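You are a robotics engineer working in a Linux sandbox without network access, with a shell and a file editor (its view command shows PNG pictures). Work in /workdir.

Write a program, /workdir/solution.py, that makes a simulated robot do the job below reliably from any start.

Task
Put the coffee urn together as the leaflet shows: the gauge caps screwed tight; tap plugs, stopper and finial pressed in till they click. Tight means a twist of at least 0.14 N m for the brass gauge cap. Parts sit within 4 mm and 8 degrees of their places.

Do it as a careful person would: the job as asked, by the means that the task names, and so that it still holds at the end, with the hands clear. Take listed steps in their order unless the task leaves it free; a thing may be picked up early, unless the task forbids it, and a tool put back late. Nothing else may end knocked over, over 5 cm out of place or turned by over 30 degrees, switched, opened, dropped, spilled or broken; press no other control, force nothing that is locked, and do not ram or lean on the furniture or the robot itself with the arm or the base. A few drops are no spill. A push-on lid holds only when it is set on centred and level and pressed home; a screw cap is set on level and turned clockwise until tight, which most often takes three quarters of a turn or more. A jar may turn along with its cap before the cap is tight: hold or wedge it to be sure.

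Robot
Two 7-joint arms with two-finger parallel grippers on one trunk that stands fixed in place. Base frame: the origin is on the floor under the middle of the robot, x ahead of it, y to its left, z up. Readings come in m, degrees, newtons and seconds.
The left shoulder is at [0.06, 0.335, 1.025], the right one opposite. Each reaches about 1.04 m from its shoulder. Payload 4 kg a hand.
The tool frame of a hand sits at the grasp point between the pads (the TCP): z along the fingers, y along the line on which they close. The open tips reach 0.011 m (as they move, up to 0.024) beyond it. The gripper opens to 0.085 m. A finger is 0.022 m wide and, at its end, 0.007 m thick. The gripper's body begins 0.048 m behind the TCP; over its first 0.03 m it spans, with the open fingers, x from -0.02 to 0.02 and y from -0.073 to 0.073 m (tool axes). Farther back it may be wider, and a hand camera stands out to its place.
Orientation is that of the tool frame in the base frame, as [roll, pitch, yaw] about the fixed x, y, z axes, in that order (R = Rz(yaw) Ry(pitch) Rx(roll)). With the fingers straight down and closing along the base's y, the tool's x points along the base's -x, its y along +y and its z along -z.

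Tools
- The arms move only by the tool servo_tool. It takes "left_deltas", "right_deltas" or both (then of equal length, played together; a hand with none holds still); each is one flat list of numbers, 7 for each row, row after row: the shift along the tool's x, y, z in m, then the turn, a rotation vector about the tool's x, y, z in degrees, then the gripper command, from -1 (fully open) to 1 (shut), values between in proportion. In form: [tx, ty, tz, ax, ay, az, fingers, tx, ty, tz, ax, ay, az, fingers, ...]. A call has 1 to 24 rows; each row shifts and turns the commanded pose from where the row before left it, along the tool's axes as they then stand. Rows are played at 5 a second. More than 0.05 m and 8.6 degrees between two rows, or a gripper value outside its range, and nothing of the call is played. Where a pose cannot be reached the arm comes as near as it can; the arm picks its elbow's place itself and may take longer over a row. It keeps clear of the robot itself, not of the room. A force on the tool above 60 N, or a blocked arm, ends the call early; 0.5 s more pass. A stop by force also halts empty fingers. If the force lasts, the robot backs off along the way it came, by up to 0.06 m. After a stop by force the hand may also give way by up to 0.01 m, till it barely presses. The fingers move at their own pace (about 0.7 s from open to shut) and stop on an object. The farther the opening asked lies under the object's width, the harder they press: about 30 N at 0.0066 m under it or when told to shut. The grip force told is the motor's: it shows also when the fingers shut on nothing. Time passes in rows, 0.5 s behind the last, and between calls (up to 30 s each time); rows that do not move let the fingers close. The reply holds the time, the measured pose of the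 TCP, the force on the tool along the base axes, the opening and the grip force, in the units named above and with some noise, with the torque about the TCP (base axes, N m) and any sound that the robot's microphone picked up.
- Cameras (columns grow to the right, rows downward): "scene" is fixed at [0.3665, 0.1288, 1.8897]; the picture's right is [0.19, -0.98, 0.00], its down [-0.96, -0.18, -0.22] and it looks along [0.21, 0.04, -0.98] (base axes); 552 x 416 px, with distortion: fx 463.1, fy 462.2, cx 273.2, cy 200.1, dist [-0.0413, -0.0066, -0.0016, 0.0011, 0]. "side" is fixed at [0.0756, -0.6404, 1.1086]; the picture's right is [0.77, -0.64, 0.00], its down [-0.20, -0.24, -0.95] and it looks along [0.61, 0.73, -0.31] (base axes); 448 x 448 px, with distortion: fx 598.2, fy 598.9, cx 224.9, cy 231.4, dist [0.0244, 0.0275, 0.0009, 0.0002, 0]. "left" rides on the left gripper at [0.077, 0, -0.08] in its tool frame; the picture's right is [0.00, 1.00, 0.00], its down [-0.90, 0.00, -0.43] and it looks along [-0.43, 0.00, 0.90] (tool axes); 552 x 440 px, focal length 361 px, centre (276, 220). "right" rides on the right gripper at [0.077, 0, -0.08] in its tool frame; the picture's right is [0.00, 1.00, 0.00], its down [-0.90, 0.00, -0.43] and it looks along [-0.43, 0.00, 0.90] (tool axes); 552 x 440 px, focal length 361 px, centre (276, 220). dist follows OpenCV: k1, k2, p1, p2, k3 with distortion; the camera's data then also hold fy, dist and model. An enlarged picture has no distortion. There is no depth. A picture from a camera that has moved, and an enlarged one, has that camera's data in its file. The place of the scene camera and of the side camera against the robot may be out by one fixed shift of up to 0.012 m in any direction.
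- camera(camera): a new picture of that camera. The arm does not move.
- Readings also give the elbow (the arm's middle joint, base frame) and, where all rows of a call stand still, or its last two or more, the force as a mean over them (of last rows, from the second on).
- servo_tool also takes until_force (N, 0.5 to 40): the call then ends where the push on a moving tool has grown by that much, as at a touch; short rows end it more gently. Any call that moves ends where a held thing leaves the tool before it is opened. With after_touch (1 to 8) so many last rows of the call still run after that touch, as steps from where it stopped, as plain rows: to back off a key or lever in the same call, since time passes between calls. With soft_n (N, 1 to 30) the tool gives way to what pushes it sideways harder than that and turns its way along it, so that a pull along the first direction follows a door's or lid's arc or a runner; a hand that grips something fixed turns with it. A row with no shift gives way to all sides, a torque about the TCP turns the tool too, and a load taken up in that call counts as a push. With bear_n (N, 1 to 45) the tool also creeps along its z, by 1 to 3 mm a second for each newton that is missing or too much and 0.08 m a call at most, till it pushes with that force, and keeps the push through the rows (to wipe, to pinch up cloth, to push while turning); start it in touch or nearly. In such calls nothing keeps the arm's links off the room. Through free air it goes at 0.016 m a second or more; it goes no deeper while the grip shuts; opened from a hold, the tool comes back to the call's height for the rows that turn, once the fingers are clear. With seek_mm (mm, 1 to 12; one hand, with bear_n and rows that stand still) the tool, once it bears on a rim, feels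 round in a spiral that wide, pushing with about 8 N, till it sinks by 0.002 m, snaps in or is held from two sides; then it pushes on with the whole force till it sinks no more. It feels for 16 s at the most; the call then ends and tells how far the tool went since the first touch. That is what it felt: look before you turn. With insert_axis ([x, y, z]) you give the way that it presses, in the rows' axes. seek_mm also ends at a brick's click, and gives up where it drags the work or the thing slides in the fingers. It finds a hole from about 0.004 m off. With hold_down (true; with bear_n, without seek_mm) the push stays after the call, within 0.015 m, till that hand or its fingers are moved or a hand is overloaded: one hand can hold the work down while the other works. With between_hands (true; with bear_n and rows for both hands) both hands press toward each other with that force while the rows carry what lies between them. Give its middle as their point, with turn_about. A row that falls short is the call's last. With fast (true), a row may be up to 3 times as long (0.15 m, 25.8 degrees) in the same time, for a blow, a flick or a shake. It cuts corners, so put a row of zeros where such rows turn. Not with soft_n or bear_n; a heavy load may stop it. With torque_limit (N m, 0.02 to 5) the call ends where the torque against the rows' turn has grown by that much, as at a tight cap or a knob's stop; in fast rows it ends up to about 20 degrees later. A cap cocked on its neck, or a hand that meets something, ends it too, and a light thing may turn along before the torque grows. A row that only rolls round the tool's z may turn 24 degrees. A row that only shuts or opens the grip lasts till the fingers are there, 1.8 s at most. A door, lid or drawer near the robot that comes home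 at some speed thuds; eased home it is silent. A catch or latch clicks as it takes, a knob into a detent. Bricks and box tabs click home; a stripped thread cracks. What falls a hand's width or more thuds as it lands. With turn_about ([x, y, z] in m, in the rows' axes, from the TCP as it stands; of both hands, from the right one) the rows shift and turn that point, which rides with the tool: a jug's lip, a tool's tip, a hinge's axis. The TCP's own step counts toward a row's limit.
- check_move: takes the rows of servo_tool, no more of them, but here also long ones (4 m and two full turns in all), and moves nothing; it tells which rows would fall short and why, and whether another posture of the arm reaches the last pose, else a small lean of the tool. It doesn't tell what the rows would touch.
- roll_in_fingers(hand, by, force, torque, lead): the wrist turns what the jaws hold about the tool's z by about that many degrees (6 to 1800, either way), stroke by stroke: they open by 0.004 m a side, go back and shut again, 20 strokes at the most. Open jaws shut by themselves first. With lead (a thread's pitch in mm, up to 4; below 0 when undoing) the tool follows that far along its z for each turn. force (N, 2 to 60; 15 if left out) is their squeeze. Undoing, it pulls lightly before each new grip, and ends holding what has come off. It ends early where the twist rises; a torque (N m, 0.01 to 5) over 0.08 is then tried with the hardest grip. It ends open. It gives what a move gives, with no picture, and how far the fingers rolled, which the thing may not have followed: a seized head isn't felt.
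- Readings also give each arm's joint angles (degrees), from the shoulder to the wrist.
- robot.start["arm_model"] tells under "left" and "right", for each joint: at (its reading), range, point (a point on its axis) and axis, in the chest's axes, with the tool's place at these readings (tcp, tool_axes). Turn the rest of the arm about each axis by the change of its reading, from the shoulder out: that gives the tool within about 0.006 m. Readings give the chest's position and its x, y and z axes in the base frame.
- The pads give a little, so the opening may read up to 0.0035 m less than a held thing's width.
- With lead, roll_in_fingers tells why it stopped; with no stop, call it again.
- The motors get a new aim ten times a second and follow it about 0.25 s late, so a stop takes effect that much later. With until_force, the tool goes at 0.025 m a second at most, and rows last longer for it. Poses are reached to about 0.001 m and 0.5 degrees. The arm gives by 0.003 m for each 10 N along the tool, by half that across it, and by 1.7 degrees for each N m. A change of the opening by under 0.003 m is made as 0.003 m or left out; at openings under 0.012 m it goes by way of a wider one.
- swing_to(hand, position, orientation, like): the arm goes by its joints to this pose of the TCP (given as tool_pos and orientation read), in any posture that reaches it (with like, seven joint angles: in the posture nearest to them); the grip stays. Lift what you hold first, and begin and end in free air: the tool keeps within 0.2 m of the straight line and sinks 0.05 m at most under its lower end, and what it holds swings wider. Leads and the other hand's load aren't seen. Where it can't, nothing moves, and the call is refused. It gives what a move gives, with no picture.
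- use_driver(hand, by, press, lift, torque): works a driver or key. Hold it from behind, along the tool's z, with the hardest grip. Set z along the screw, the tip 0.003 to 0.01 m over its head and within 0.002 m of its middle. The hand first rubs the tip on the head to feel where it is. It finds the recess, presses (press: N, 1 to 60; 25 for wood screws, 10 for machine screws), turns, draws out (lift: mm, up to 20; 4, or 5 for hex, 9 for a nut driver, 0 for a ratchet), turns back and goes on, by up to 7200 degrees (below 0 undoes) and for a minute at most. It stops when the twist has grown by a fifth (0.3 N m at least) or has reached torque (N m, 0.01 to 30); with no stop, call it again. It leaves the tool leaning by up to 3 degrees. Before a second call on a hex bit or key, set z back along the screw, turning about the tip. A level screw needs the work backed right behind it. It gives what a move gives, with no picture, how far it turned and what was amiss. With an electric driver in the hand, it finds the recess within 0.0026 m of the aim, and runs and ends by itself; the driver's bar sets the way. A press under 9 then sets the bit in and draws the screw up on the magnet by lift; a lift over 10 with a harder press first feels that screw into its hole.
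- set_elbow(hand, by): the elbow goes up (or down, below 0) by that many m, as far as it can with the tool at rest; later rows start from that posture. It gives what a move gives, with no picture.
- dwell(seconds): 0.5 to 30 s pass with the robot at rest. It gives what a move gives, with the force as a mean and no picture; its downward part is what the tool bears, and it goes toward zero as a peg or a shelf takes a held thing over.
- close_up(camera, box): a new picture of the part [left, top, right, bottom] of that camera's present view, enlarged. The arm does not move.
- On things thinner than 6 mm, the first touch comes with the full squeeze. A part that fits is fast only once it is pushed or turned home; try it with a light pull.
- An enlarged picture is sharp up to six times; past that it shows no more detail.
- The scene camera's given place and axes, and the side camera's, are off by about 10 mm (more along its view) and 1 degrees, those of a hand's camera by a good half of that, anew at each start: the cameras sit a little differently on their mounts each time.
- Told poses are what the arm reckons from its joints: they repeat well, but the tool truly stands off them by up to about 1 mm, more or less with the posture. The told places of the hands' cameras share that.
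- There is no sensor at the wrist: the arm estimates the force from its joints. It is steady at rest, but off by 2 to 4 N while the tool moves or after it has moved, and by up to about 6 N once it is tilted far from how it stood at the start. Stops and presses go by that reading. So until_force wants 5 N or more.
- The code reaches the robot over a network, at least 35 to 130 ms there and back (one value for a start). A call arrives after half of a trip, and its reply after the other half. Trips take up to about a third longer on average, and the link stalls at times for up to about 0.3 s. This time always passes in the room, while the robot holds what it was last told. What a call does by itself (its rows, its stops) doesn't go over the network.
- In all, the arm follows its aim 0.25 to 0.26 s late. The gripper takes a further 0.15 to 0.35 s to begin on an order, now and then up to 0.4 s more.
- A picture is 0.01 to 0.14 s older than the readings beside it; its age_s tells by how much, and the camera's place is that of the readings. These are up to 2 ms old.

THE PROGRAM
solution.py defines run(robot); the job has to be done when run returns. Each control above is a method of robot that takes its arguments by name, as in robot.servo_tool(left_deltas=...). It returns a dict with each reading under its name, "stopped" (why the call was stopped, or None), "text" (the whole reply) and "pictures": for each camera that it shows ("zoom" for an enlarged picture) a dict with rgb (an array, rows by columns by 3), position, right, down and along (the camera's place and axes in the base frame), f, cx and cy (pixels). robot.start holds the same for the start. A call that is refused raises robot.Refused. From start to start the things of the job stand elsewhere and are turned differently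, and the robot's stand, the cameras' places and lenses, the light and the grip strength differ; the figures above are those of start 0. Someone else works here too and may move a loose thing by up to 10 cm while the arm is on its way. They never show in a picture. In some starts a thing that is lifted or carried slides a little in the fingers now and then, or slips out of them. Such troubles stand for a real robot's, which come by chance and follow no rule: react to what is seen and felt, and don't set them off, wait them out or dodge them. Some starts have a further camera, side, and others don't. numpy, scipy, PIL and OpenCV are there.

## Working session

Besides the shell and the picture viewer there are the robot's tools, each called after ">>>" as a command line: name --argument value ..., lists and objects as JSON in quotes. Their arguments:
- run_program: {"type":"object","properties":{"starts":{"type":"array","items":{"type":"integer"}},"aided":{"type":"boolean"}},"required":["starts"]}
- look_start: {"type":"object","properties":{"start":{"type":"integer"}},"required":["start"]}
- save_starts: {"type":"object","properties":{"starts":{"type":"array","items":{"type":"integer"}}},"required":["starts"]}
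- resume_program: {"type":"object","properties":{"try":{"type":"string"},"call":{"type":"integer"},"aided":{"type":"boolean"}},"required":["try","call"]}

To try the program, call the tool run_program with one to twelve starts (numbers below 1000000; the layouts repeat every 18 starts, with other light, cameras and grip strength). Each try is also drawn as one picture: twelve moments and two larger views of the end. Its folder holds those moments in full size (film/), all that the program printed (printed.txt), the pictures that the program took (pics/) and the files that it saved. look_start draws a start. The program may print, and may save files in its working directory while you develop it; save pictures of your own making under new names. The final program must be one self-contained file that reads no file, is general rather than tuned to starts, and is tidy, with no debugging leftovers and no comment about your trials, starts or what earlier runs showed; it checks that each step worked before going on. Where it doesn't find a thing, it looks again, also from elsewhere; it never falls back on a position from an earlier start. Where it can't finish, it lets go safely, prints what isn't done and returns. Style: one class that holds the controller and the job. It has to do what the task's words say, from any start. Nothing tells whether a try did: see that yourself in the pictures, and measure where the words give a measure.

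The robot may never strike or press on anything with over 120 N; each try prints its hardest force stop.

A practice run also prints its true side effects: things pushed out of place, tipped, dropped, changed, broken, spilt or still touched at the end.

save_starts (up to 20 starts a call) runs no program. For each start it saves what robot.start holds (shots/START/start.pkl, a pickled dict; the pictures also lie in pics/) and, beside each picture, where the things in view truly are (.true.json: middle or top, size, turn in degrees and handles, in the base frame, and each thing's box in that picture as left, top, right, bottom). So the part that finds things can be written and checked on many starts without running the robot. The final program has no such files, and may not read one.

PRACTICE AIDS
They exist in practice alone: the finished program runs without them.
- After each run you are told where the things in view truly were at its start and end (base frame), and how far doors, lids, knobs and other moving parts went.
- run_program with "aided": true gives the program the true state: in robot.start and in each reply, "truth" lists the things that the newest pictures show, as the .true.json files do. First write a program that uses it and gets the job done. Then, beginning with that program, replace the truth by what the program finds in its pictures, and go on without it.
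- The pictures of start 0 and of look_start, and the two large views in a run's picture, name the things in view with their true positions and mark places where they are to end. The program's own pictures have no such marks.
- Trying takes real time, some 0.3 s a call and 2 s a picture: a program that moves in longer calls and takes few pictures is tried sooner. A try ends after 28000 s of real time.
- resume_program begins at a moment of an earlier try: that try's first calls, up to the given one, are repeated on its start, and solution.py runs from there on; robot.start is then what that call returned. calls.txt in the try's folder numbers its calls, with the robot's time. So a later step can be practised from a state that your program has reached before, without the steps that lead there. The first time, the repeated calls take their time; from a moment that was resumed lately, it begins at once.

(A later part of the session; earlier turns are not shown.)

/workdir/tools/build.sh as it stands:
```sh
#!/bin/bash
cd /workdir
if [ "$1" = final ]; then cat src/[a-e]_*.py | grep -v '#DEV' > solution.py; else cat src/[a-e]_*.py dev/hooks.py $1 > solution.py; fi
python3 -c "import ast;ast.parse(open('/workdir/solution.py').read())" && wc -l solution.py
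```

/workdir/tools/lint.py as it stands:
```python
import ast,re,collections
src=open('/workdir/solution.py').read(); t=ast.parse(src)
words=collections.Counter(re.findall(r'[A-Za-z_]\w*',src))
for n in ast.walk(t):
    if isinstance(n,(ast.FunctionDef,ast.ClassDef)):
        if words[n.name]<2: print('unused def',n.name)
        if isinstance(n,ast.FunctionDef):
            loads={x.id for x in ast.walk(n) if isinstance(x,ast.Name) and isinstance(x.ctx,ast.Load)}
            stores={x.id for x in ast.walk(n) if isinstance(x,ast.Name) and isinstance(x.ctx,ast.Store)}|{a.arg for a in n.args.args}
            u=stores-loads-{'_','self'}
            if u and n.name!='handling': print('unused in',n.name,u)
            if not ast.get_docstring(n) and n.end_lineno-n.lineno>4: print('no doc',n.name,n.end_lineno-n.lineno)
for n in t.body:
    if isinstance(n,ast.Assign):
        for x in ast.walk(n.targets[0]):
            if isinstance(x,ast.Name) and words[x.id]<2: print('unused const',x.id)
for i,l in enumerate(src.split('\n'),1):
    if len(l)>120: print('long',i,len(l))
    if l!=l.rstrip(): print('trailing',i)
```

```bash
cd /workdir; cat > /tmp/an85.py <<'E'
import glob,ast
rows=[]
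for f in sorted(glob.glob('/workdir/runs/085_*/out.txt')):
    for l in open(f):
        if l.startswith('REC'):
            d=ast.literal_eval(l.split(' ',2)[2]); rows.append(d)
for d in sorted(rows,key=lambda d:d['free'][1]):
    print([ (s[0],s[2]) for s in d['st']], d['free'], d.get('stuck'), d.get('kept'))
E
python3 /tmp/an85.py | cut -c1-190; cat src/e_job.py
```

```text
[(16.8, 13.4), (16.8, 10.7), (17.1, 8.3), (17.1, 6.6), (16.8, 2.1), (16.8, -0.1)] (0, 0) None None
[(16.5, 13.3), (16.8, 10.7), (17.1, 7.9), (16.8, 5.3), (18.9, 3.5), (18.9, 0.3)] (0, 0) None None
[(17.1, 13.8), (18.0, 9.5), (18.0, 8.7), (18.0, 7.6), (18.0, 4.9), (18.0, 4.7)] (0, 0) None None
[(16.8, 13.6), (18.2, 9.9), (18.2, 8.7), (18.2, 5.6), (18.2, 4.2), (18.2, 3.3)] (0, 0) None None
[(16.5, 13.1), (16.8, 9.8), (18.2, 8.5), (18.2, 5.9), (18.2, 3.5), (18.2, 1.2)] (0, 0) None None
[(16.8, 13.3), (17.2, 10.9), (17.2, 8.1), (18.2, 4.4), (18.5, 4.0), (18.5, 0.3)] (0, 0) None None
[(16.8, 14.5), (16.8, 10.0), (18.5, 7.4), (18.5, 6.8), (18.2, 4.8), (18.2, -0.5)] (0, 0) None None
[(16.8, 13.5), (16.8, 10.3), (18.2, 7.0), (18.2, 6.3), (18.2, 3.4), (18.2, 0.6)] (0, 0) None None
[(17.2, 13.2), (17.2, 11.3), (18.2, 6.3), (18.5, 6.6), (18.5, 3.1), (18.5, 1.2)] (0, 0) None None
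[(16.8, 13.7), (17.2, 10.1), (18.2, 7.8), (18.5, 5.6), (18.5, 3.3), (18.5, 1.5)] (0, 0) None None
[(16.8, 12.7), (16.8, 10.8), (16.8, 7.0), (18.2, 6.5), (18.2, 3.4), (18.2, 0.4)] (0, 0) None None
[(16.8, 13.1), (18.2, 9.7), (18.5, 8.6), (18.2, 5.6), (18.2, 3.2), (18.2, 2.0)] (0, 0) None None
[(16.8, 13.7), (16.8, 10.6), (16.8, 8.1), (18.2, 4.9), (18.2, 3.8), (18.2, 0.1)] (0, 0) None None
[(16.8, 13.7), (16.8, 10.8), (18.2, 6.6), (18.5, 6.1), (18.5, 3.8), (18.5, 0.9)] (0, 0) None None
[(16.5, 12.9), (17.2, 9.7), (16.8, 9.3), (18.2, 5.7), (18.2, 5.3), (18.2, -1.5)] (0, 0) None None
[(17.3, 14.2), (18.1, 9.3), (18.1, 8.7), (18.1, 5.8), (18.1, 4.0), (18.1, 2.0)] (0, 0) None None
[(16.7, 12.9), (16.7, 10.9), (17.3, 8.1), (18.1, 5.3), (18.1, 3.6), (18.1, 0.6)] (0, 0) None None
[(17.3, 13.4), (17.3, 11.4), (18.8, 6.8), (18.8, 6.7), (18.8, 3.4), (18.8, 0.9)] (0, 0) None None
[(17.3, 13.6), (18.8, 10.0), (18.8, 7.7), (18.8, 6.0), (18.8, 4.5), (18.8, 3.7)] (0, 0) None None
[(17.3, 13.8), (18.1, 9.3), (18.1, 8.5), (18.1, 6.2), (18.1, 4.2), (18.1, 3.2)] (0, 0) None None
[(16.7, 13.1), (17.3, 10.5), (17.3, 7.6), (18.1, 6.2), (18.1, 3.4), (18.1, 1.2)] (0, 0) None None
[(16.7, 14.3), (17.3, 9.9), (17.7, 8.7), (18.1, 5.7), (18.1, 3.2), (18.1, -0.1)] (0, 0) None None
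[(17.3, 13.7), (18.1, 9.9), (18.1, 8.2), (18.1, 6.0), (18.1, 3.3), (18.1, 2.5)] (0, 0) None None
[(17.3, 14.6), (18.1, 8.9), (18.1, 8.1), (18.1, 6.9), (18.1, 5.1), (18.1, 0.5)] (0, 0) None None
[(17.3, 13.8), (18.8, 9.9), (18.8, 7.3), (18.8, 6.8), (18.8, 4.5), (18.8, 2.4)] (0, 0) None None
[(17.3, 13.4), (18.4, 9.1), (18.8, 8.5), (18.8, 6.6), (18.8, 3.6), (18.1, 1.0)] (0, 0) None None
[(16.3, 13.0), (16.3, 11.0), (16.6, 7.9), (16.6, 6.3), (17.6, 1.7), (17.9, 1.9)] (0, 0) None None
[(16.6, 13.7), (16.6, 10.6), (18.2, 8.4), (18.2, 5.1), (18.2, 3.2), (18.2, 0.5)] (1, 0) None None
[(16.6, 13.6), (17.6, 11.2), (18.9, 6.3), (19.2, 5.9), (19.2, 3.9), (18.9, 0.9)] (0, 0) None None
[(16.3, 13.8), (16.6, 10.6), (16.6, 7.7), (18.2, 5.4), (18.2, 3.7), (18.2, 1.0)] (0, 0) None None
[(16.6, 13.7), (17.3, 10.8), (17.9, 6.5), (18.2, 6.8), (18.2, 3.6), (18.2, 1.9)] (0, 0) None None
[(17.3, 14.2), (17.9, 10.4), (18.2, 7.9), (18.2, 6.3), (18.2, 3.4), (17.9, 1.5)] (0, 0) None None
[(16.6, 13.4), (17.9, 9.1), (18.2, 8.8), (18.2, 5.9), (18.2, 3.5), (17.9, 1.6)] (0, 0) None None
[(16.6, 14.2), (17.6, 10.6), (17.9, 7.4), (17.9, 6.5), (17.9, 3.1), (17.9, 0.8)] (0, 0) None None
[(17.3, 12.6), (17.9, 10.6), (17.9, 7.6), (17.9, 6.0), (17.9, 3.3), (17.9, 2.7)] (0, 0) None None
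[(17.3, 13.1), (17.9, 10.7), (17.9, 8.0), (17.9, 5.9), (17.9, 4.2), (17.9, 1.8)] (0, 0) None None
[(17.3, 13.5), (18.2, 9.7), (18.2, 7.7), (18.2, 5.9), (17.9, 3.9), (17.9, 2.2)] (0, 0) None None
[(17.3, 13.5), (18.2, 9.5), (18.2, 7.2), (18.2, 6.9), (18.2, 3.5), (17.9, 2.3)] (0, 0) None None
[(16.6, 14.1), (17.9, 10.2), (18.2, 7.9), (18.2, 5.6), (18.2, 4.2), (17.9, 1.1)] (0, 0) None None
[(16.6, 13.4), (17.9, 10.2), (18.2, 8.1), (18.2, 6.6), (17.9, 3.9), (17.9, 1.3)] (0, 0) None None
[(16.6, 13.9), (16.3, 10.0), (17.3, 8.4), (17.6, 7.6), (17.9, 2.0), (17.9, 0.8)] (0, 0) None None
[(17.2, 13.9), (17.5, 10.3), (17.5, 8.1), (17.9, 5.4), (17.9, 4.1), (17.9, -0.5)] (1, 0) None None
[(17.2, 13.5), (17.5, 11.4), (18.5, 6.3), (18.5, 6.4), (18.5, 5.7), (17.9, 2.0)] (0, 0) None None
[(17.2, 14.1), (18.9, 9.7), (18.9, 8.7), (18.9, 6.0), (18.9, 3.8), (18.5, 1.2)] (0, 0) None None
[(17.2, 13.5), (19.2, 9.3), (19.2, 9.3), (19.2, 7.2), (18.9, 2.9), (18.9, -0.6)] (0, 0) None None
[(17.5, 14.1), (18.5, 9.9), (18.5, 7.8), (18.5, 5.7), (18.5, 3.7), (17.9, 2.5)] (0, 0) None None
[(17.5, 13.1), (18.9, 9.7), (18.9, 8.7), (18.9, 7.6), (18.5, 2.3), (17.9, 1.4)] (0, 0) None None
[(17.3, 13.1), (17.3, 11.0), (17.3, 8.4), (18.1, 5.5), (18.1, 3.1), (18.1, 0.8)] (1, 1) None None
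[(17.3, 13.7), (17.7, 10.2), (18.4, 8.3), (18.4, 5.3), (18.4, 4.2), (18.4, 2.1)] (4, 7) False None
[(17.3, 13.5), (17.3, 10.3), (17.7, 8.4), (18.4, 4.5), (18.4, 4.3), (18.4, -0.5)] (5, 7) True (True, 18, 1)
[(16.3, 13.8), (16.6, 10.2), (16.6, 8.5), (16.6, 5.0), (16.6, 3.4), (17.9, 0.8)] (5, 8) True (True, 19, 1)
[(17.2, 13.7), (17.5, 10.6), (17.9, 6.9), (17.9, 6.1), (17.9, 3.8), (17.9, 0.0)] (5, 8) True (True, 17, 2)
[(17.1, 13.1), (17.1, 10.7), (17.7, 8.3), (18.3, 5.5), (18.3, 3.6), (18.3, 2.2)] (6, 9) True (True, 24, 9)
[(16.6, 13.7), (17.3, 10.3), (17.6, 6.8), (18.2, 6.1), (18.2, 3.6), (18.2, 1.4)] (5, 9) True (True, 24, 8)
[(17.1, 13.5), (19.2, 9.2), (19.2, 9.0), (19.2, 8.7), (19.2, 8.3), (19.2, 7.9)] (6, 12) True (True, 24, 12)
[(16.6, 13.4), (17.3, 10.9), (17.3, 8.3), (17.3, 6.0), (16.6, 3.0), (17.3, 0.3)] (7, 12) True (True, 27, 6)
[(17.3, 12.9), (17.3, 11.0), (18.9, 7.1), (18.9, 7.7), (18.9, 5.9), (17.9, 4.8)] (7, 13) True (True, 25, 13)
[(16.5, 13.5), (16.8, 10.4), (16.8, 8.3), (18.2, 5.2), (18.2, 4.5), (18.2, 2.3)] (8, 14) True (True, 25, 13)
[(16.3, 13.2), (16.6, 10.1), (16.6, 8.2), (17.3, 6.8), (17.3, 2.3), (16.6, 1.1)] (8, 14) True (True, 24, 7)
[(17.2, 13.7), (18.9, 10.6), (18.9, 10.0), (17.9, 7.2), (17.9, 3.5), (17.9, -0.2)] (8, 14) True (True, 26, 14)
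[(16.5, 13.6), (16.5, 10.5), (18.5, 7.7), (18.5, 7.6), (18.5, 3.9), (18.5, 3.2)] (7, 15) True (True, 25, 14)
[(16.6, 13.5), (17.3, 10.9), (17.3, 8.1), (17.3, 5.5), (17.3, 3.7), (16.6, 0.2)] (8, 15) True (True, 26, 14)
[(16.8, 14.0), (17.1, 10.8), (17.1, 7.6), (16.8, 6.3), (17.1, 3.4), (16.8, 0.5)] (8, 24) True (True, 25, 18)
[(16.6, 13.7), (17.3, 11.4), (17.6, 10.3), (17.6, 9.8), (17.6, 9.5), (17.6, 9.2)] (8, 27) False None
[(16.8, 13.7), (18.2, 9.8), (18.2, 8.9), (18.2, 8.6), (18.2, 7.6), (18.2, 5.5)] (8, 33) True (True, 27, 33)
[(16.6, 13.7), (16.6, 12.2), (16.6, 11.7), (16.6, 11.3), (17.3, 10.8), (17.3, 10.1)] (8, 34) True (True, 25, 45)
[(16.5, 13.0), (16.8, 9.9), (16.8, 9.6), (17.7, 4.4), (18.0, 4.1), (18.0, 3.2)] (8, 36) True (True, 26, 35)
[(16.7, 14.0), (16.7, 10.3), (18.1, 8.4), (18.1, 7.1), (18.1, 3.2), (18.1, -0.1)] (8, 38) True (True, 27, 38)
[(16.6, 13.9), (16.6, 10.3), (16.6, 7.0), (16.6, 6.2), (16.6, 3.7), (16.6, 0.2)] (-1, 38) None None
[(16.6, 13.1), (17.9, 10.9), (17.9, 10.1), (17.9, 8.8), (17.9, 7.1), (17.9, 4.5)] (8, 39) True (True, 26, 39)
[(16.8, 13.2), (16.8, 11.2), (17.2, 10.4), (17.5, 9.9), (17.5, 9.5), (17.5, 8.5)] (8, 41) False None
[(16.8, 14.0), (16.5, 10.0), (18.0, 7.6), (18.0, 7.4), (18.0, 7.0), (18.0, 3.5)] (8, 43) True (True, 26, 43)
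[(16.3, 13.3), (16.3, 10.0), (16.3, 8.2), (16.3, 5.6), (16.3, 3.4), (16.3, 0.5)] (-1, 43) None None
[(16.7, 13.5), (16.7, 10.8), (17.3, 8.7), (18.8, 5.8), (18.8, 5.3), (18.4, 1.6)] (8, 44) True (True, 27, 44)
[(17.2, 13.0), (16.4, 11.1), (16.8, 10.6), (16.8, 10.2), (17.2, 9.5), (16.8, 8.3)] (8, 45) False None
[(16.8, 14.6), (17.1, 12.8), (17.1, 12.2), (17.1, 11.5), (18.3, 11.0), (18.3, 10.8)] (8, 51) True (False, 8, 40)
[(16.8, 13.9), (16.8, 11.5), (17.7, 10.3), (17.1, 7.7), (18.0, 7.2), (18.3, 6.2)] (6, 74) False None

    # ------------------------------------------------------------ planning

    def cheapest(self, hand, part, grip, options, load=False):
        """The best of the options, once reach and room along each way from the part into free air are counted in."""
        for option in options:
            option.cost += self.strain(hand, option.way)
        best, obstacles, least = SimpleNamespace(cost=np.inf), self.obstacles(part), -2.5 if self.held else 0.3
        for option in sorted(options, key=lambda option: option.cost):
            if option.cost >= best.cost:
                break
            way, opened = option.way, hand_skin(round(option.opening))
            if self.gaps(opened, way[:1], obstacles, 1).min() < least:
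                continue
            first, *later = [between(a, b, 12) for a, b in zip(way, way[1:])]
            later = sum(later, []) + [shifted(way[-1], UP * rise) for rise in range(30, 240, 30)]
            gaps = np.r_[self.gaps(hand_skin(round(grip.width)), way[:1], obstacles, 7),
                         self.gaps(opened, way[:1] + first + later, obstacles, 7)]
            if gaps.min() < least:
                continue
            if load:
                carried = [shifted(pose, option.lift) @ inverse(grip.pose) for pose in first * option.slanted + later]
                if self.gaps(skin_of(part.kind), carried, obstacles, 1).min() < -1:
                    continue
            option.cost += (np.maximum(7 - gaps, 0) ** 2).sum() / 6
            best = min(best, option, key=lambda option: option.cost)
        return best

    def plan_pick(self, hand, part, grip, home=None):
        """The way from the grasp into free air, with the opening and the part's pose that go with it.

        An oblong part is taken so that it needs little turning to get the tool to its home pose.
        """
        how, wide, options = HANDLING[part.kind], part.kind in WIDE, []
        narrowest, obstacles = hand_skin(round(grip.width + how.spare[-1])), self.obstacles(part)
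        for pose in spins(part.kind, part.pose):
            grasp = pose @ grip.pose
            askew = 0 if wide else abs(grasp[2, 1])
            if grasp[2, 2] > -0.4 or askew > 0.35 or self.gaps(narrowest, [grasp], obstacles, 1).min() < 0:
                continue
            turn = gap_between(grasp, home)[1] if home is not None and part.kind in OBLONG else 0
            off, back = how.lift * (pose[:3, 2] if wide else UP), np.cross(grasp[:3, 1], UP)
            retreats = [(0, 0 * back), (3, 35 * back), (4, 70 * back)]
            if how.slide:
                retreats.append((9, self.way_out(part.kind)))
            routes = [(cost, off, off + UP * 15 + retreat, False) for cost, retreat in retreats]
            routes += [(10, -25 * grasp[:3, 2], -length * grasp[:3, 2], True) for length in (60, 110) if not wide]
            for (cost, near, far, slanted), (rank, spare) in itertools.product(routes, enumerate(how.spare)):
                options.append(SimpleNamespace(
                    cost=cost + 2 * rank + 40 * askew + turn / 25, pose=pose, opening=grip.width + spare,
                    way=[grasp, shifted(grasp, near), shifted(grasp, far)], lift=how.lift * UP - off, slanted=slanted))
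        return self.cheapest(hand, part, grip, options, load=True)

    def plan_place(self, hand, part, grip, base, seat):
        """The way from the seat back into free air, with the opening and the seat as turned for this hand."""
        how, options = HANDLING[part.kind], []
        for pose in spins(part.kind, seat):
            home = base.pose @ pose @ grip.pose
            way = [home, shifted(home, UP * (how.entry + 5))]
            way.append(shifted(way[-1], self.way_out(part.kind)))
            if home[2, 2] < 0.2:
                options.append(SimpleNamespace(cost=0, way=way, opening=grip.width + how.spare[-1], seat=pose))
        return self.cheapest(hand, part, grip, options)

    def plan_set_down(self, hand, part, grip):
        """The way up from the roomiest place on the hand's half of the table, with the part as upright as can be."""
        spots = np.array([(x, MIDDLE + y * SIDES[hand]) for x in range(560, 681, 20) for y in range(140, 381, 20)])
        taken = np.vstack([apply(thing.pose, skin_of(thing.kind)[::3]) for thing in self.things if thing is not part])
        room = np.linalg.norm(spots[:, None] - taken[:, :2], axis=2).min(1)
        spot = spots[np.argmax(np.minimum(room, 110) - 0.02 * np.linalg.norm(spots - spots.mean(0), axis=1))]
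        options = []
        for (lean, rest), yaw in itertools.product(rests(part.kind), range(0, 360, 20)):
            down = upright(*spot, self.table, yaw) @ rest @ grip.pose
            next_grasp = pose_of((*spot, self.table + 50), hand_axes(yaw, 90 - lean))
            if downward(down):
                cost = lean / 2 + (min(self.strain(hand, [next_grasp]), 40) if 0 < lean < 180 else 0)
                options.append(SimpleNamespace(cost=cost, way=[down, shifted(down, UP * 40)],
                                               opening=grip.width + HANDLING[part.kind].spare[-1]))
        return self.cheapest(hand, part, grip, options)

    def way_out(self, kind):
        """From just over a part's entry to where the way up is free."""
        slide = HANDLING[kind].slide
        return -slide * self.one_of('urn').pose[:3, 0] if slide else UP * 18

    def plan(self, kind, base, seat):
        """Which loose part to take, with which hand and how: for its seat, or else for a better place on the table."""
        in_the_way = [part for part in self.loose(kind) if gap_between(part.pose, base.pose @ seat)[0] < 20]
        for final in (True, False):
            plans = []
            for grip, part, hand in itertools.product(sorted(grips(kind, final), key=lambda grip: grip.cost),
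                                                      in_the_way or self.loose(kind), SIDES):
                if grip.cost >= min((plan.cost for plan in plans), default=np.inf) or len(plans) > 11:
                    break
                if (part.pose[1, 3] - MIDDLE) * SIDES[hand] < -120:
                    continue
                if final:
                    end = self.plan_place(hand, part, grip, base, seat)
                    plan = self.plan_pick(hand, part, grip, end.way[0]) if end.cost < np.inf else end
                else:
                    plan = self.plan_pick(hand, part, grip)
                    end = self.plan_set_down(hand, part, grip) if plan.cost < np.inf else plan
                cost = grip.cost + plan.cost + end.cost
                if cost < np.inf:
                    plans.append(altered(plan, cost=cost, hand=hand, part=part, grip=grip, final=final))
            if plans:
                return min(plans, key=lambda plan: plan.cost)
        for part in self.loose(kind):
            self.forget(part)
        raise RuntimeError(f'there is no room to take the {kind}')

    # ------------------------------------------------------------ taking a part

    def loose(self, kind):
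        return [thing for thing in self.things if thing.kind == kind and not thing.seated]

    def find(self, kind, seat, attempt):
        """Makes sure that a loose part of this kind is known and still there, looking from more places if need be."""
< truncated lines 196-300 >
... quality < 0.48 else ():
            other, rival = self.settle(view, base, shifted(base.pose, UP * depth), 5, spot, by_colour=False)
            if rival > quality + 0.1:
                pose, quality = other, rival
        self.note('base', base.kind, apply(pose, spot) - apply(base.pose, spot), yaw_of(pose), quality)  #DEV
        if quality > 0.38:
            self.carry_along(base, pose)
        return quality > 0.38

    def check_base(self, view, base, seat):
        """Makes sure that the thing that a part goes on is still in its place."""
        if not self.remeasure(view, base, seat[:3, 3]):
            if base.kind != 'urn':
                self.forget(base, fallen=True)
            raise RuntimeError(f'the {base.kind} is not to be seen where it was')

    def place(self, base, seat):
        """Brings the held part into its seat on the base and lets it go."""
        part, hand, how = self.held, self.held.hand, HANDLING[self.held.kind]
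        plan = self.plan_place(hand, part, altered(part.grip, pose=inverse(part.in_hand)), base, seat)
        if plan.cost == np.inf:
            part.final = False
            raise RuntimeError(f'there is no room to put the {part.kind} in as it is held')

        def above(height, aside=(0, 0, 0)):
            home = base.pose @ plan.seat
            home = upright(*home[:3, 3] - how.short * base.pose[:3, 0], yaw_of(home))
            return shifted(home, UP * height + aside) @ inverse(part.in_hand)

        def look():
            view = self.look(hand)
            self.check_grip(view)
            self.check_base(view, base, plan.seat)

        self.note('place', plan.cost, yaw_of(plan.seat))  #DEV
        self.travel(hand, plan.way[-1])
        look()
        outside = self.way_out(part.kind) * (how.slide > 0)
        try:
            if how.slide:
                self.go(hand, above(how.entry + 6, outside), step=10)
            for aside in TRIES_ASIDE:
                self.go(hand, above(how.entry + 6, aside + 0.6 * outside), step=10, until_force=10)
                look()
                self.go(hand, above(how.entry + 4, aside), step=10, until_force=10)
                if (self.slip_on if how.squeeze else self.insert)(part, above(0, aside)):
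                    break
                self.move(hand, above(how.entry + 6, aside), step=10, until_force=10)
                self.aims[hand] = None
            else:
                part.final = False
                raise RuntimeError(f'the {part.kind} does not go into its seat')
            if how.short > 0:
                self.move(hand, shifted(self.tool(hand), (how.short + 1.5) * base.pose[:3, 0]), step=2, until_force=6)
            self.set_fingers(hand, plan.opening)
            if how.squeeze and self.sticks(part, above(0)):
                part.final = False
                raise RuntimeError(f'the {part.kind} got stuck on the end of the glass')
        except RuntimeError:
            self.leave(hand, part.kind, above(how.entry + 6)[2, 3] - self.tool(hand)[2, 3])
            raise
        part.pose, part.seated, self.held = base.pose @ plan.seat, True, None
        self.leave(hand, part.kind)

    def slip_on(self, seal, home):
        """Lets the squeezed seal round out on the end of the glass and slides it down from there."""
        how = HANDLING[seal.kind]
        self.move(seal.hand, shifted(home, UP * (how.entry + 0.5)), step=2)
        self.set_fingers(seal.hand, how.width - 2.2)
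        self.move(seal.hand, shifted(home, UP * 0.5), step=1.5, until_force=25)
        self.ease_off(seal.hand)
        self.note('height', 0.0, self.true(seal.kind, self.tool(seal.hand) @ seal.in_hand))  #DEV
        return True

    def sticks(self, seal, home):
        """Feels whether a seal that was let go has stayed above its seat; if so, draws it off the glass."""
        hand, how = seal.hand, HANDLING[seal.kind]
        opening = self.fingers[hand]
        self.move(hand, shifted(home, UP * 10), step=4)
        self.set_fingers(hand, 14.5)
        stuck = self.grips_something(hand) and self.width(hand) > 14
        self.note('!' if stuck else 'free', self.width(hand), self.true(seal.kind, home @ seal.in_hand))  #DEV
        self.set_fingers(hand, opening)
        if stuck:
            self.move(hand, shifted(home, UP * 5.5), step=4, until_force=8)
            self.set_fingers(hand, 15.5)
            self.move(hand, shifted(home, UP * (how.entry + 4)), step=5)
            self.set_fingers(hand, how.squeeze - 1)
        return stuck

    def insert(self, part, home):
        """Lowers the tool from just over the part's guides to its home pose; tells whether the part went in."""
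        hand, how = part.hand, HANDLING[part.kind]

        def height():
            return self.tool(hand)[2, 3] - home[2, 3]

        self.clicked = False
        for _ in range(3):
            levels = [level for level in (how.entry - 8, 17) if 2 < level < min(how.entry, height()) - 5]
            for level in levels + [-1.5]:
                if self.move(hand, shifted(home, UP * level), step=8, until_force=8)['stopped']:
                    break
            self.note('height', height(), self.true(part.kind, self.tool(hand) @ part.in_hand))  #DEV
            before = height()
            if before < (7 if how.clicks else 3) or self.clicked or how.slide or part.kind == 'glass' and before > 85:
                break
            self.feel_for_hole(hand)
            if height() > before - 1.5:
                break
            home[:2, 3] = self.tool(hand)[:2, 3]
        # A part that has slid down or sagged in the fingers arrives early.
        arrived = height() < (3.5 if part.kind in WIDE and part.kind != 'tray' else min(how.entry - 1, 12))
        for force in (22, 36):
            if arrived and how.clicks and not self.clicked:
                self.move(hand, shifted(home, -UP * 28), step=4, until_force=force)
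        self.ease_off(hand)
        return self.clicked if how.clicks else arrived

    def leave(self, hand, kind, lift=24):
        """Draws the hand back from a part's seat."""
        lifted = shifted(self.tool(hand), UP * lift)
        self.move(hand, lifted, self.within_reach(hand, shifted(lifted, self.way_out(kind))), step=12)

    def inspect(self, hand, part):
        """The pose of a part near its seat as measured from two viewpoints, and how well they bear it out."""
        first = self.look(hand)
        if part.kind in WIDE:
            self.remeasure(first, self.one_of('urn'), UP * 198)
        pose, quality = self.settle(first, part, part.pose, 4)
        raised = shifted(self.tool(hand), UP * 15)
        self.move(hand, raised, shifted(raised, 110 * np.cross(raised[:3, 1], UP)))
        second = self.look(hand)
        pose, support = triangulate(first, second, SHAPES[part.kind], pose, np.arange(-3, 13), self.obstacles(part))
        self.mark(second, SHAPES[part.kind], pose, self.obstacles(part), support)  #DEV
        self.note('seated', part.kind, pose[:3, 3] - part.pose[:3, 3], quality, support, self.true(part.kind, pose, True))  #DEV
        return pose, (quality + support) / 2

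    def sits(self, part):
        """Whether a part that was let go shows in its seat."""
        urn, tray = self.one_of('urn'), self.one_of('tray')
        if part.kind == 'grid':
            return grid_sits(self.look(part.hand), tray.pose, part.pose, self.obstacles(part, tray))
        if part.kind == 'tray':
            view = self.view_of_urn(part.hand)
            self.remeasure(view, urn, (-150, 0, 4))
            pose, quality = self.settle(view, part, part.pose, 10)
            distance, angle = gap_between(pose, part.pose)
            self.note('seated', part.kind, (inverse(urn.pose) @ pose)[:3, 3], quality, self.true(part.kind, pose, True))  #DEV
            part.pose = pose
            return quality > SURE['tray'] and distance < 3.3 and angle < 4
        pose, quality = self.inspect(part.hand, part)
        perched = part.kind == 'seal' and pose[2, 3] > part.pose[2, 3] + 3.5
        off_centre = part.kind in WIDE and np.hypot(*(pose - urn.pose)[:2, 3]) > 3.2
        part.pose[:2, 3] = pose[:2, 3]
        return quality > SURE_SEATED and not perched and not off_centre

    def roll(self, hand, degrees):
        """Turns a cap on its thread; gives the degrees rolled and whether the twist rose to the torque."""
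        reply = self.call('roll_in_fingers', hand=hand, by=degrees, force=20, torque=CAP_TORQUE,
                          lead=np.sign(degrees) * CAP_PITCH)
        self.aims[hand] = None
        self.trace(hand, None, reply)  #DEV
        rolled = re.search(r'fingers rolled: -?([\d.]+)', reply['text'])
        return np.sign(degrees) * float(rolled[1] if rolled else 0), 'rose to the torque' in reply['text']

    def tighten(self, cap, attempt):
        """Screws a cap that rests on its neck down until the twist rises."""
        urn = self.one_of('urn')
        seat = min((upright(*at, 204 + tip_of(28)) for at in GAUGES),
                   key=lambda seat: gap_between(urn.pose @ seat, cap.pose)[0])

        def above(height):
            return pose_of(apply(urn.pose @ seat, UP * height), hand_axes(0, 0))

        hand = min(SIDES, key=lambda hand: self.strain(hand, [above(40)]))
        if attempt:
            self.check_urn(hand)
        self.fingers[hand] = 40
        self.travel(hand, above(40))
        self.check_base(self.look(hand), urn, inverse(urn.pose) @ cap.pose)
        try:
            self.go(hand, above(20), step=15)
            self.go(hand, above(0), step=10, until_force=8)
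            for _ in range(3):
                rolled, tight = self.roll(hand, 1500)
                cap.rolled += rolled
                if tight:
                    break
            if tight and cap.rolled < CAP_LEAST_TURN:
                self.roll(hand, -cap.rolled - 60)
                cap.rolled = 0
                raise RuntimeError('the cap sits cocked on its thread')
            if not tight:
                raise RuntimeError('the cap does not get tight')
        finally:
            self.set_fingers(hand, 42)
            self.leave(hand, 'cap')
        cap.pose = shifted(cap.pose, -UP * CAP_TRAVEL)

    # ------------------------------------------------------------ the job

    def check_urn(self, hand):
        """Looks whether the urn still stands where it did, and finds it anew if not."""
        urn, view = self.one_of('urn'), self.overview(hand, 1)
        if self.settle(view, urn, urn.pose, 2)[1] < 0.4:
            self.carry_along(urn, self.find_urn(view))

    @staticmethod
    def lies_in(part, seat):
        """Whether a round part that needs no pressing and cannot jam was found right in its seat."""
        plain = not HANDLING[part.kind].clicks and part.kind not in (*OBLONG, 'seal')
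        x, y, z = (part.pose - seat)[:3, 3]
        return plain and np.hypot(x, y) < 2.2 and abs(z) < 3.5 and lean_of(part.pose) < 3

    def put_in(self, kind, base_kind, seat, attempt):
        """One attempt at a step of the leaflet, going on from wherever the last one ended."""
        if self.missing(base_kind) or self.loose(base_kind):
            if self.held:
                self.set_down()
            self.persist(8, self.put_in, *next(step for step in LEAFLET if step[0] == base_kind))
        base = self.one_of(base_kind)
        if self.held is None:
            self.find(kind, base.pose @ seat, attempt)
            for part in self.loose(kind):
                if self.lies_in(part, base.pose @ seat):
                    self.note('!', 'lies in its seat', self.true(kind, part.pose, True))  #DEV
                    part.seated = True
                    return part
            plan = self.plan(kind, base, seat)
            if kind in ('tray', 'pot'):  # The urn is out of sight while these go in.
                if attempt:
                    self.check_urn(plan.hand)
                self.check_base(self.view_of_urn(plan.hand), base, seat)
            self.pick(plan)
        else:
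            self.check_grip(self.look(self.held.hand))
            if self.held.final:
                self.check_urn(self.held.hand)
        part = self.held
        if not part.final:
            self.set_down()
            raise RuntimeError(f'the {kind} has to be taken anew')
        self.place(base, seat)
        try:
            if self.sits(part):
                return part
            raise RuntimeError(f'the {kind} does not sit as it should')
        except RuntimeError:
            self.forget(part, fallen=True)
            raise

    def persist(self, attempts, step, *arguments):
        """Does a step, and tries again where it fails; the step is told how many attempts went before."""
        for attempt in range(attempts):
            try:
                return step(*arguments, attempt)
            except RuntimeError as trouble:
                if attempt == attempts - 1:
                    raise
                print(f'Trying again: {trouble}.')

    def prepare(self, hand, _attempt):
        """Calibrates a hand's camera and finds the parts on its half of the table."""
        self.park(hand)
        self.calibrate_camera(hand)
        self.take_stock(self.overview(hand))

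    def assemble(self, steps):
        """Works through the steps, striking off each one that is done."""
        self.park('right')
        for hand in SIDES:
            self.persist(3, self.prepare, hand)
        for hand, number in itertools.product(reversed(SIDES), (2, 1)):
            if any(self.missing(kind) for kind in SURE):
                self.take_stock(self.overview(hand, number))
        while steps:
            self.awkward = []
            part = self.persist(20, self.put_in, *steps[0])
            if part.kind == 'cap':
                part.rolled = 0
                self.persist(3, self.tighten, part)
            steps.pop(0)

    def withdraw(self, hand, _attempt):
        """Sets down what the hand still holds and takes it clear."""
        if self.held and self.held.hand == hand and self.grips_something(hand):
            self.set_down()
        self.park(hand)

    def build(self):
        """Does the whole job, tells what is not done if it has to stop, and takes the hands clear."""
        steps = list(LEAFLET)
        try:
            self.assemble(steps)
            print('The coffee urn is put together.')
        except Exception as trouble:
            if not isinstance(trouble, (RuntimeError, LookupError)) or isinstance(trouble, (KeyError, IndexError)): print(traceback.format_exc())  #DEV
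            print(f'Stopped: {trouble}. Not done: {", ".join(kind for kind, _, _ in steps)}.')
        for hand in SIDES:
            try:
                self.persist(3, self.withdraw, hand)
            except RuntimeError as trouble:
                print(f'The {hand} hand is not clear: {trouble}.')


def run(robot):
    UrnBuilder(robot).build()
```

```bash
cd /workdir; tools/build.sh final; python3 tools/lint.py; wc solution.py; grep -n "DEV\|truth\|open(" solution.py | head; cp solution.py /tmp/solution_ctx16a.py
```

```text
1913 solution.py
no doc pose_of 5
unused def run
no doc residuals 5
unused def __init__
no doc __init__ 14
unused in prepare {'_attempt'}
unused in withdraw {'_attempt'}
  1913  12607 102384 solution.py
```

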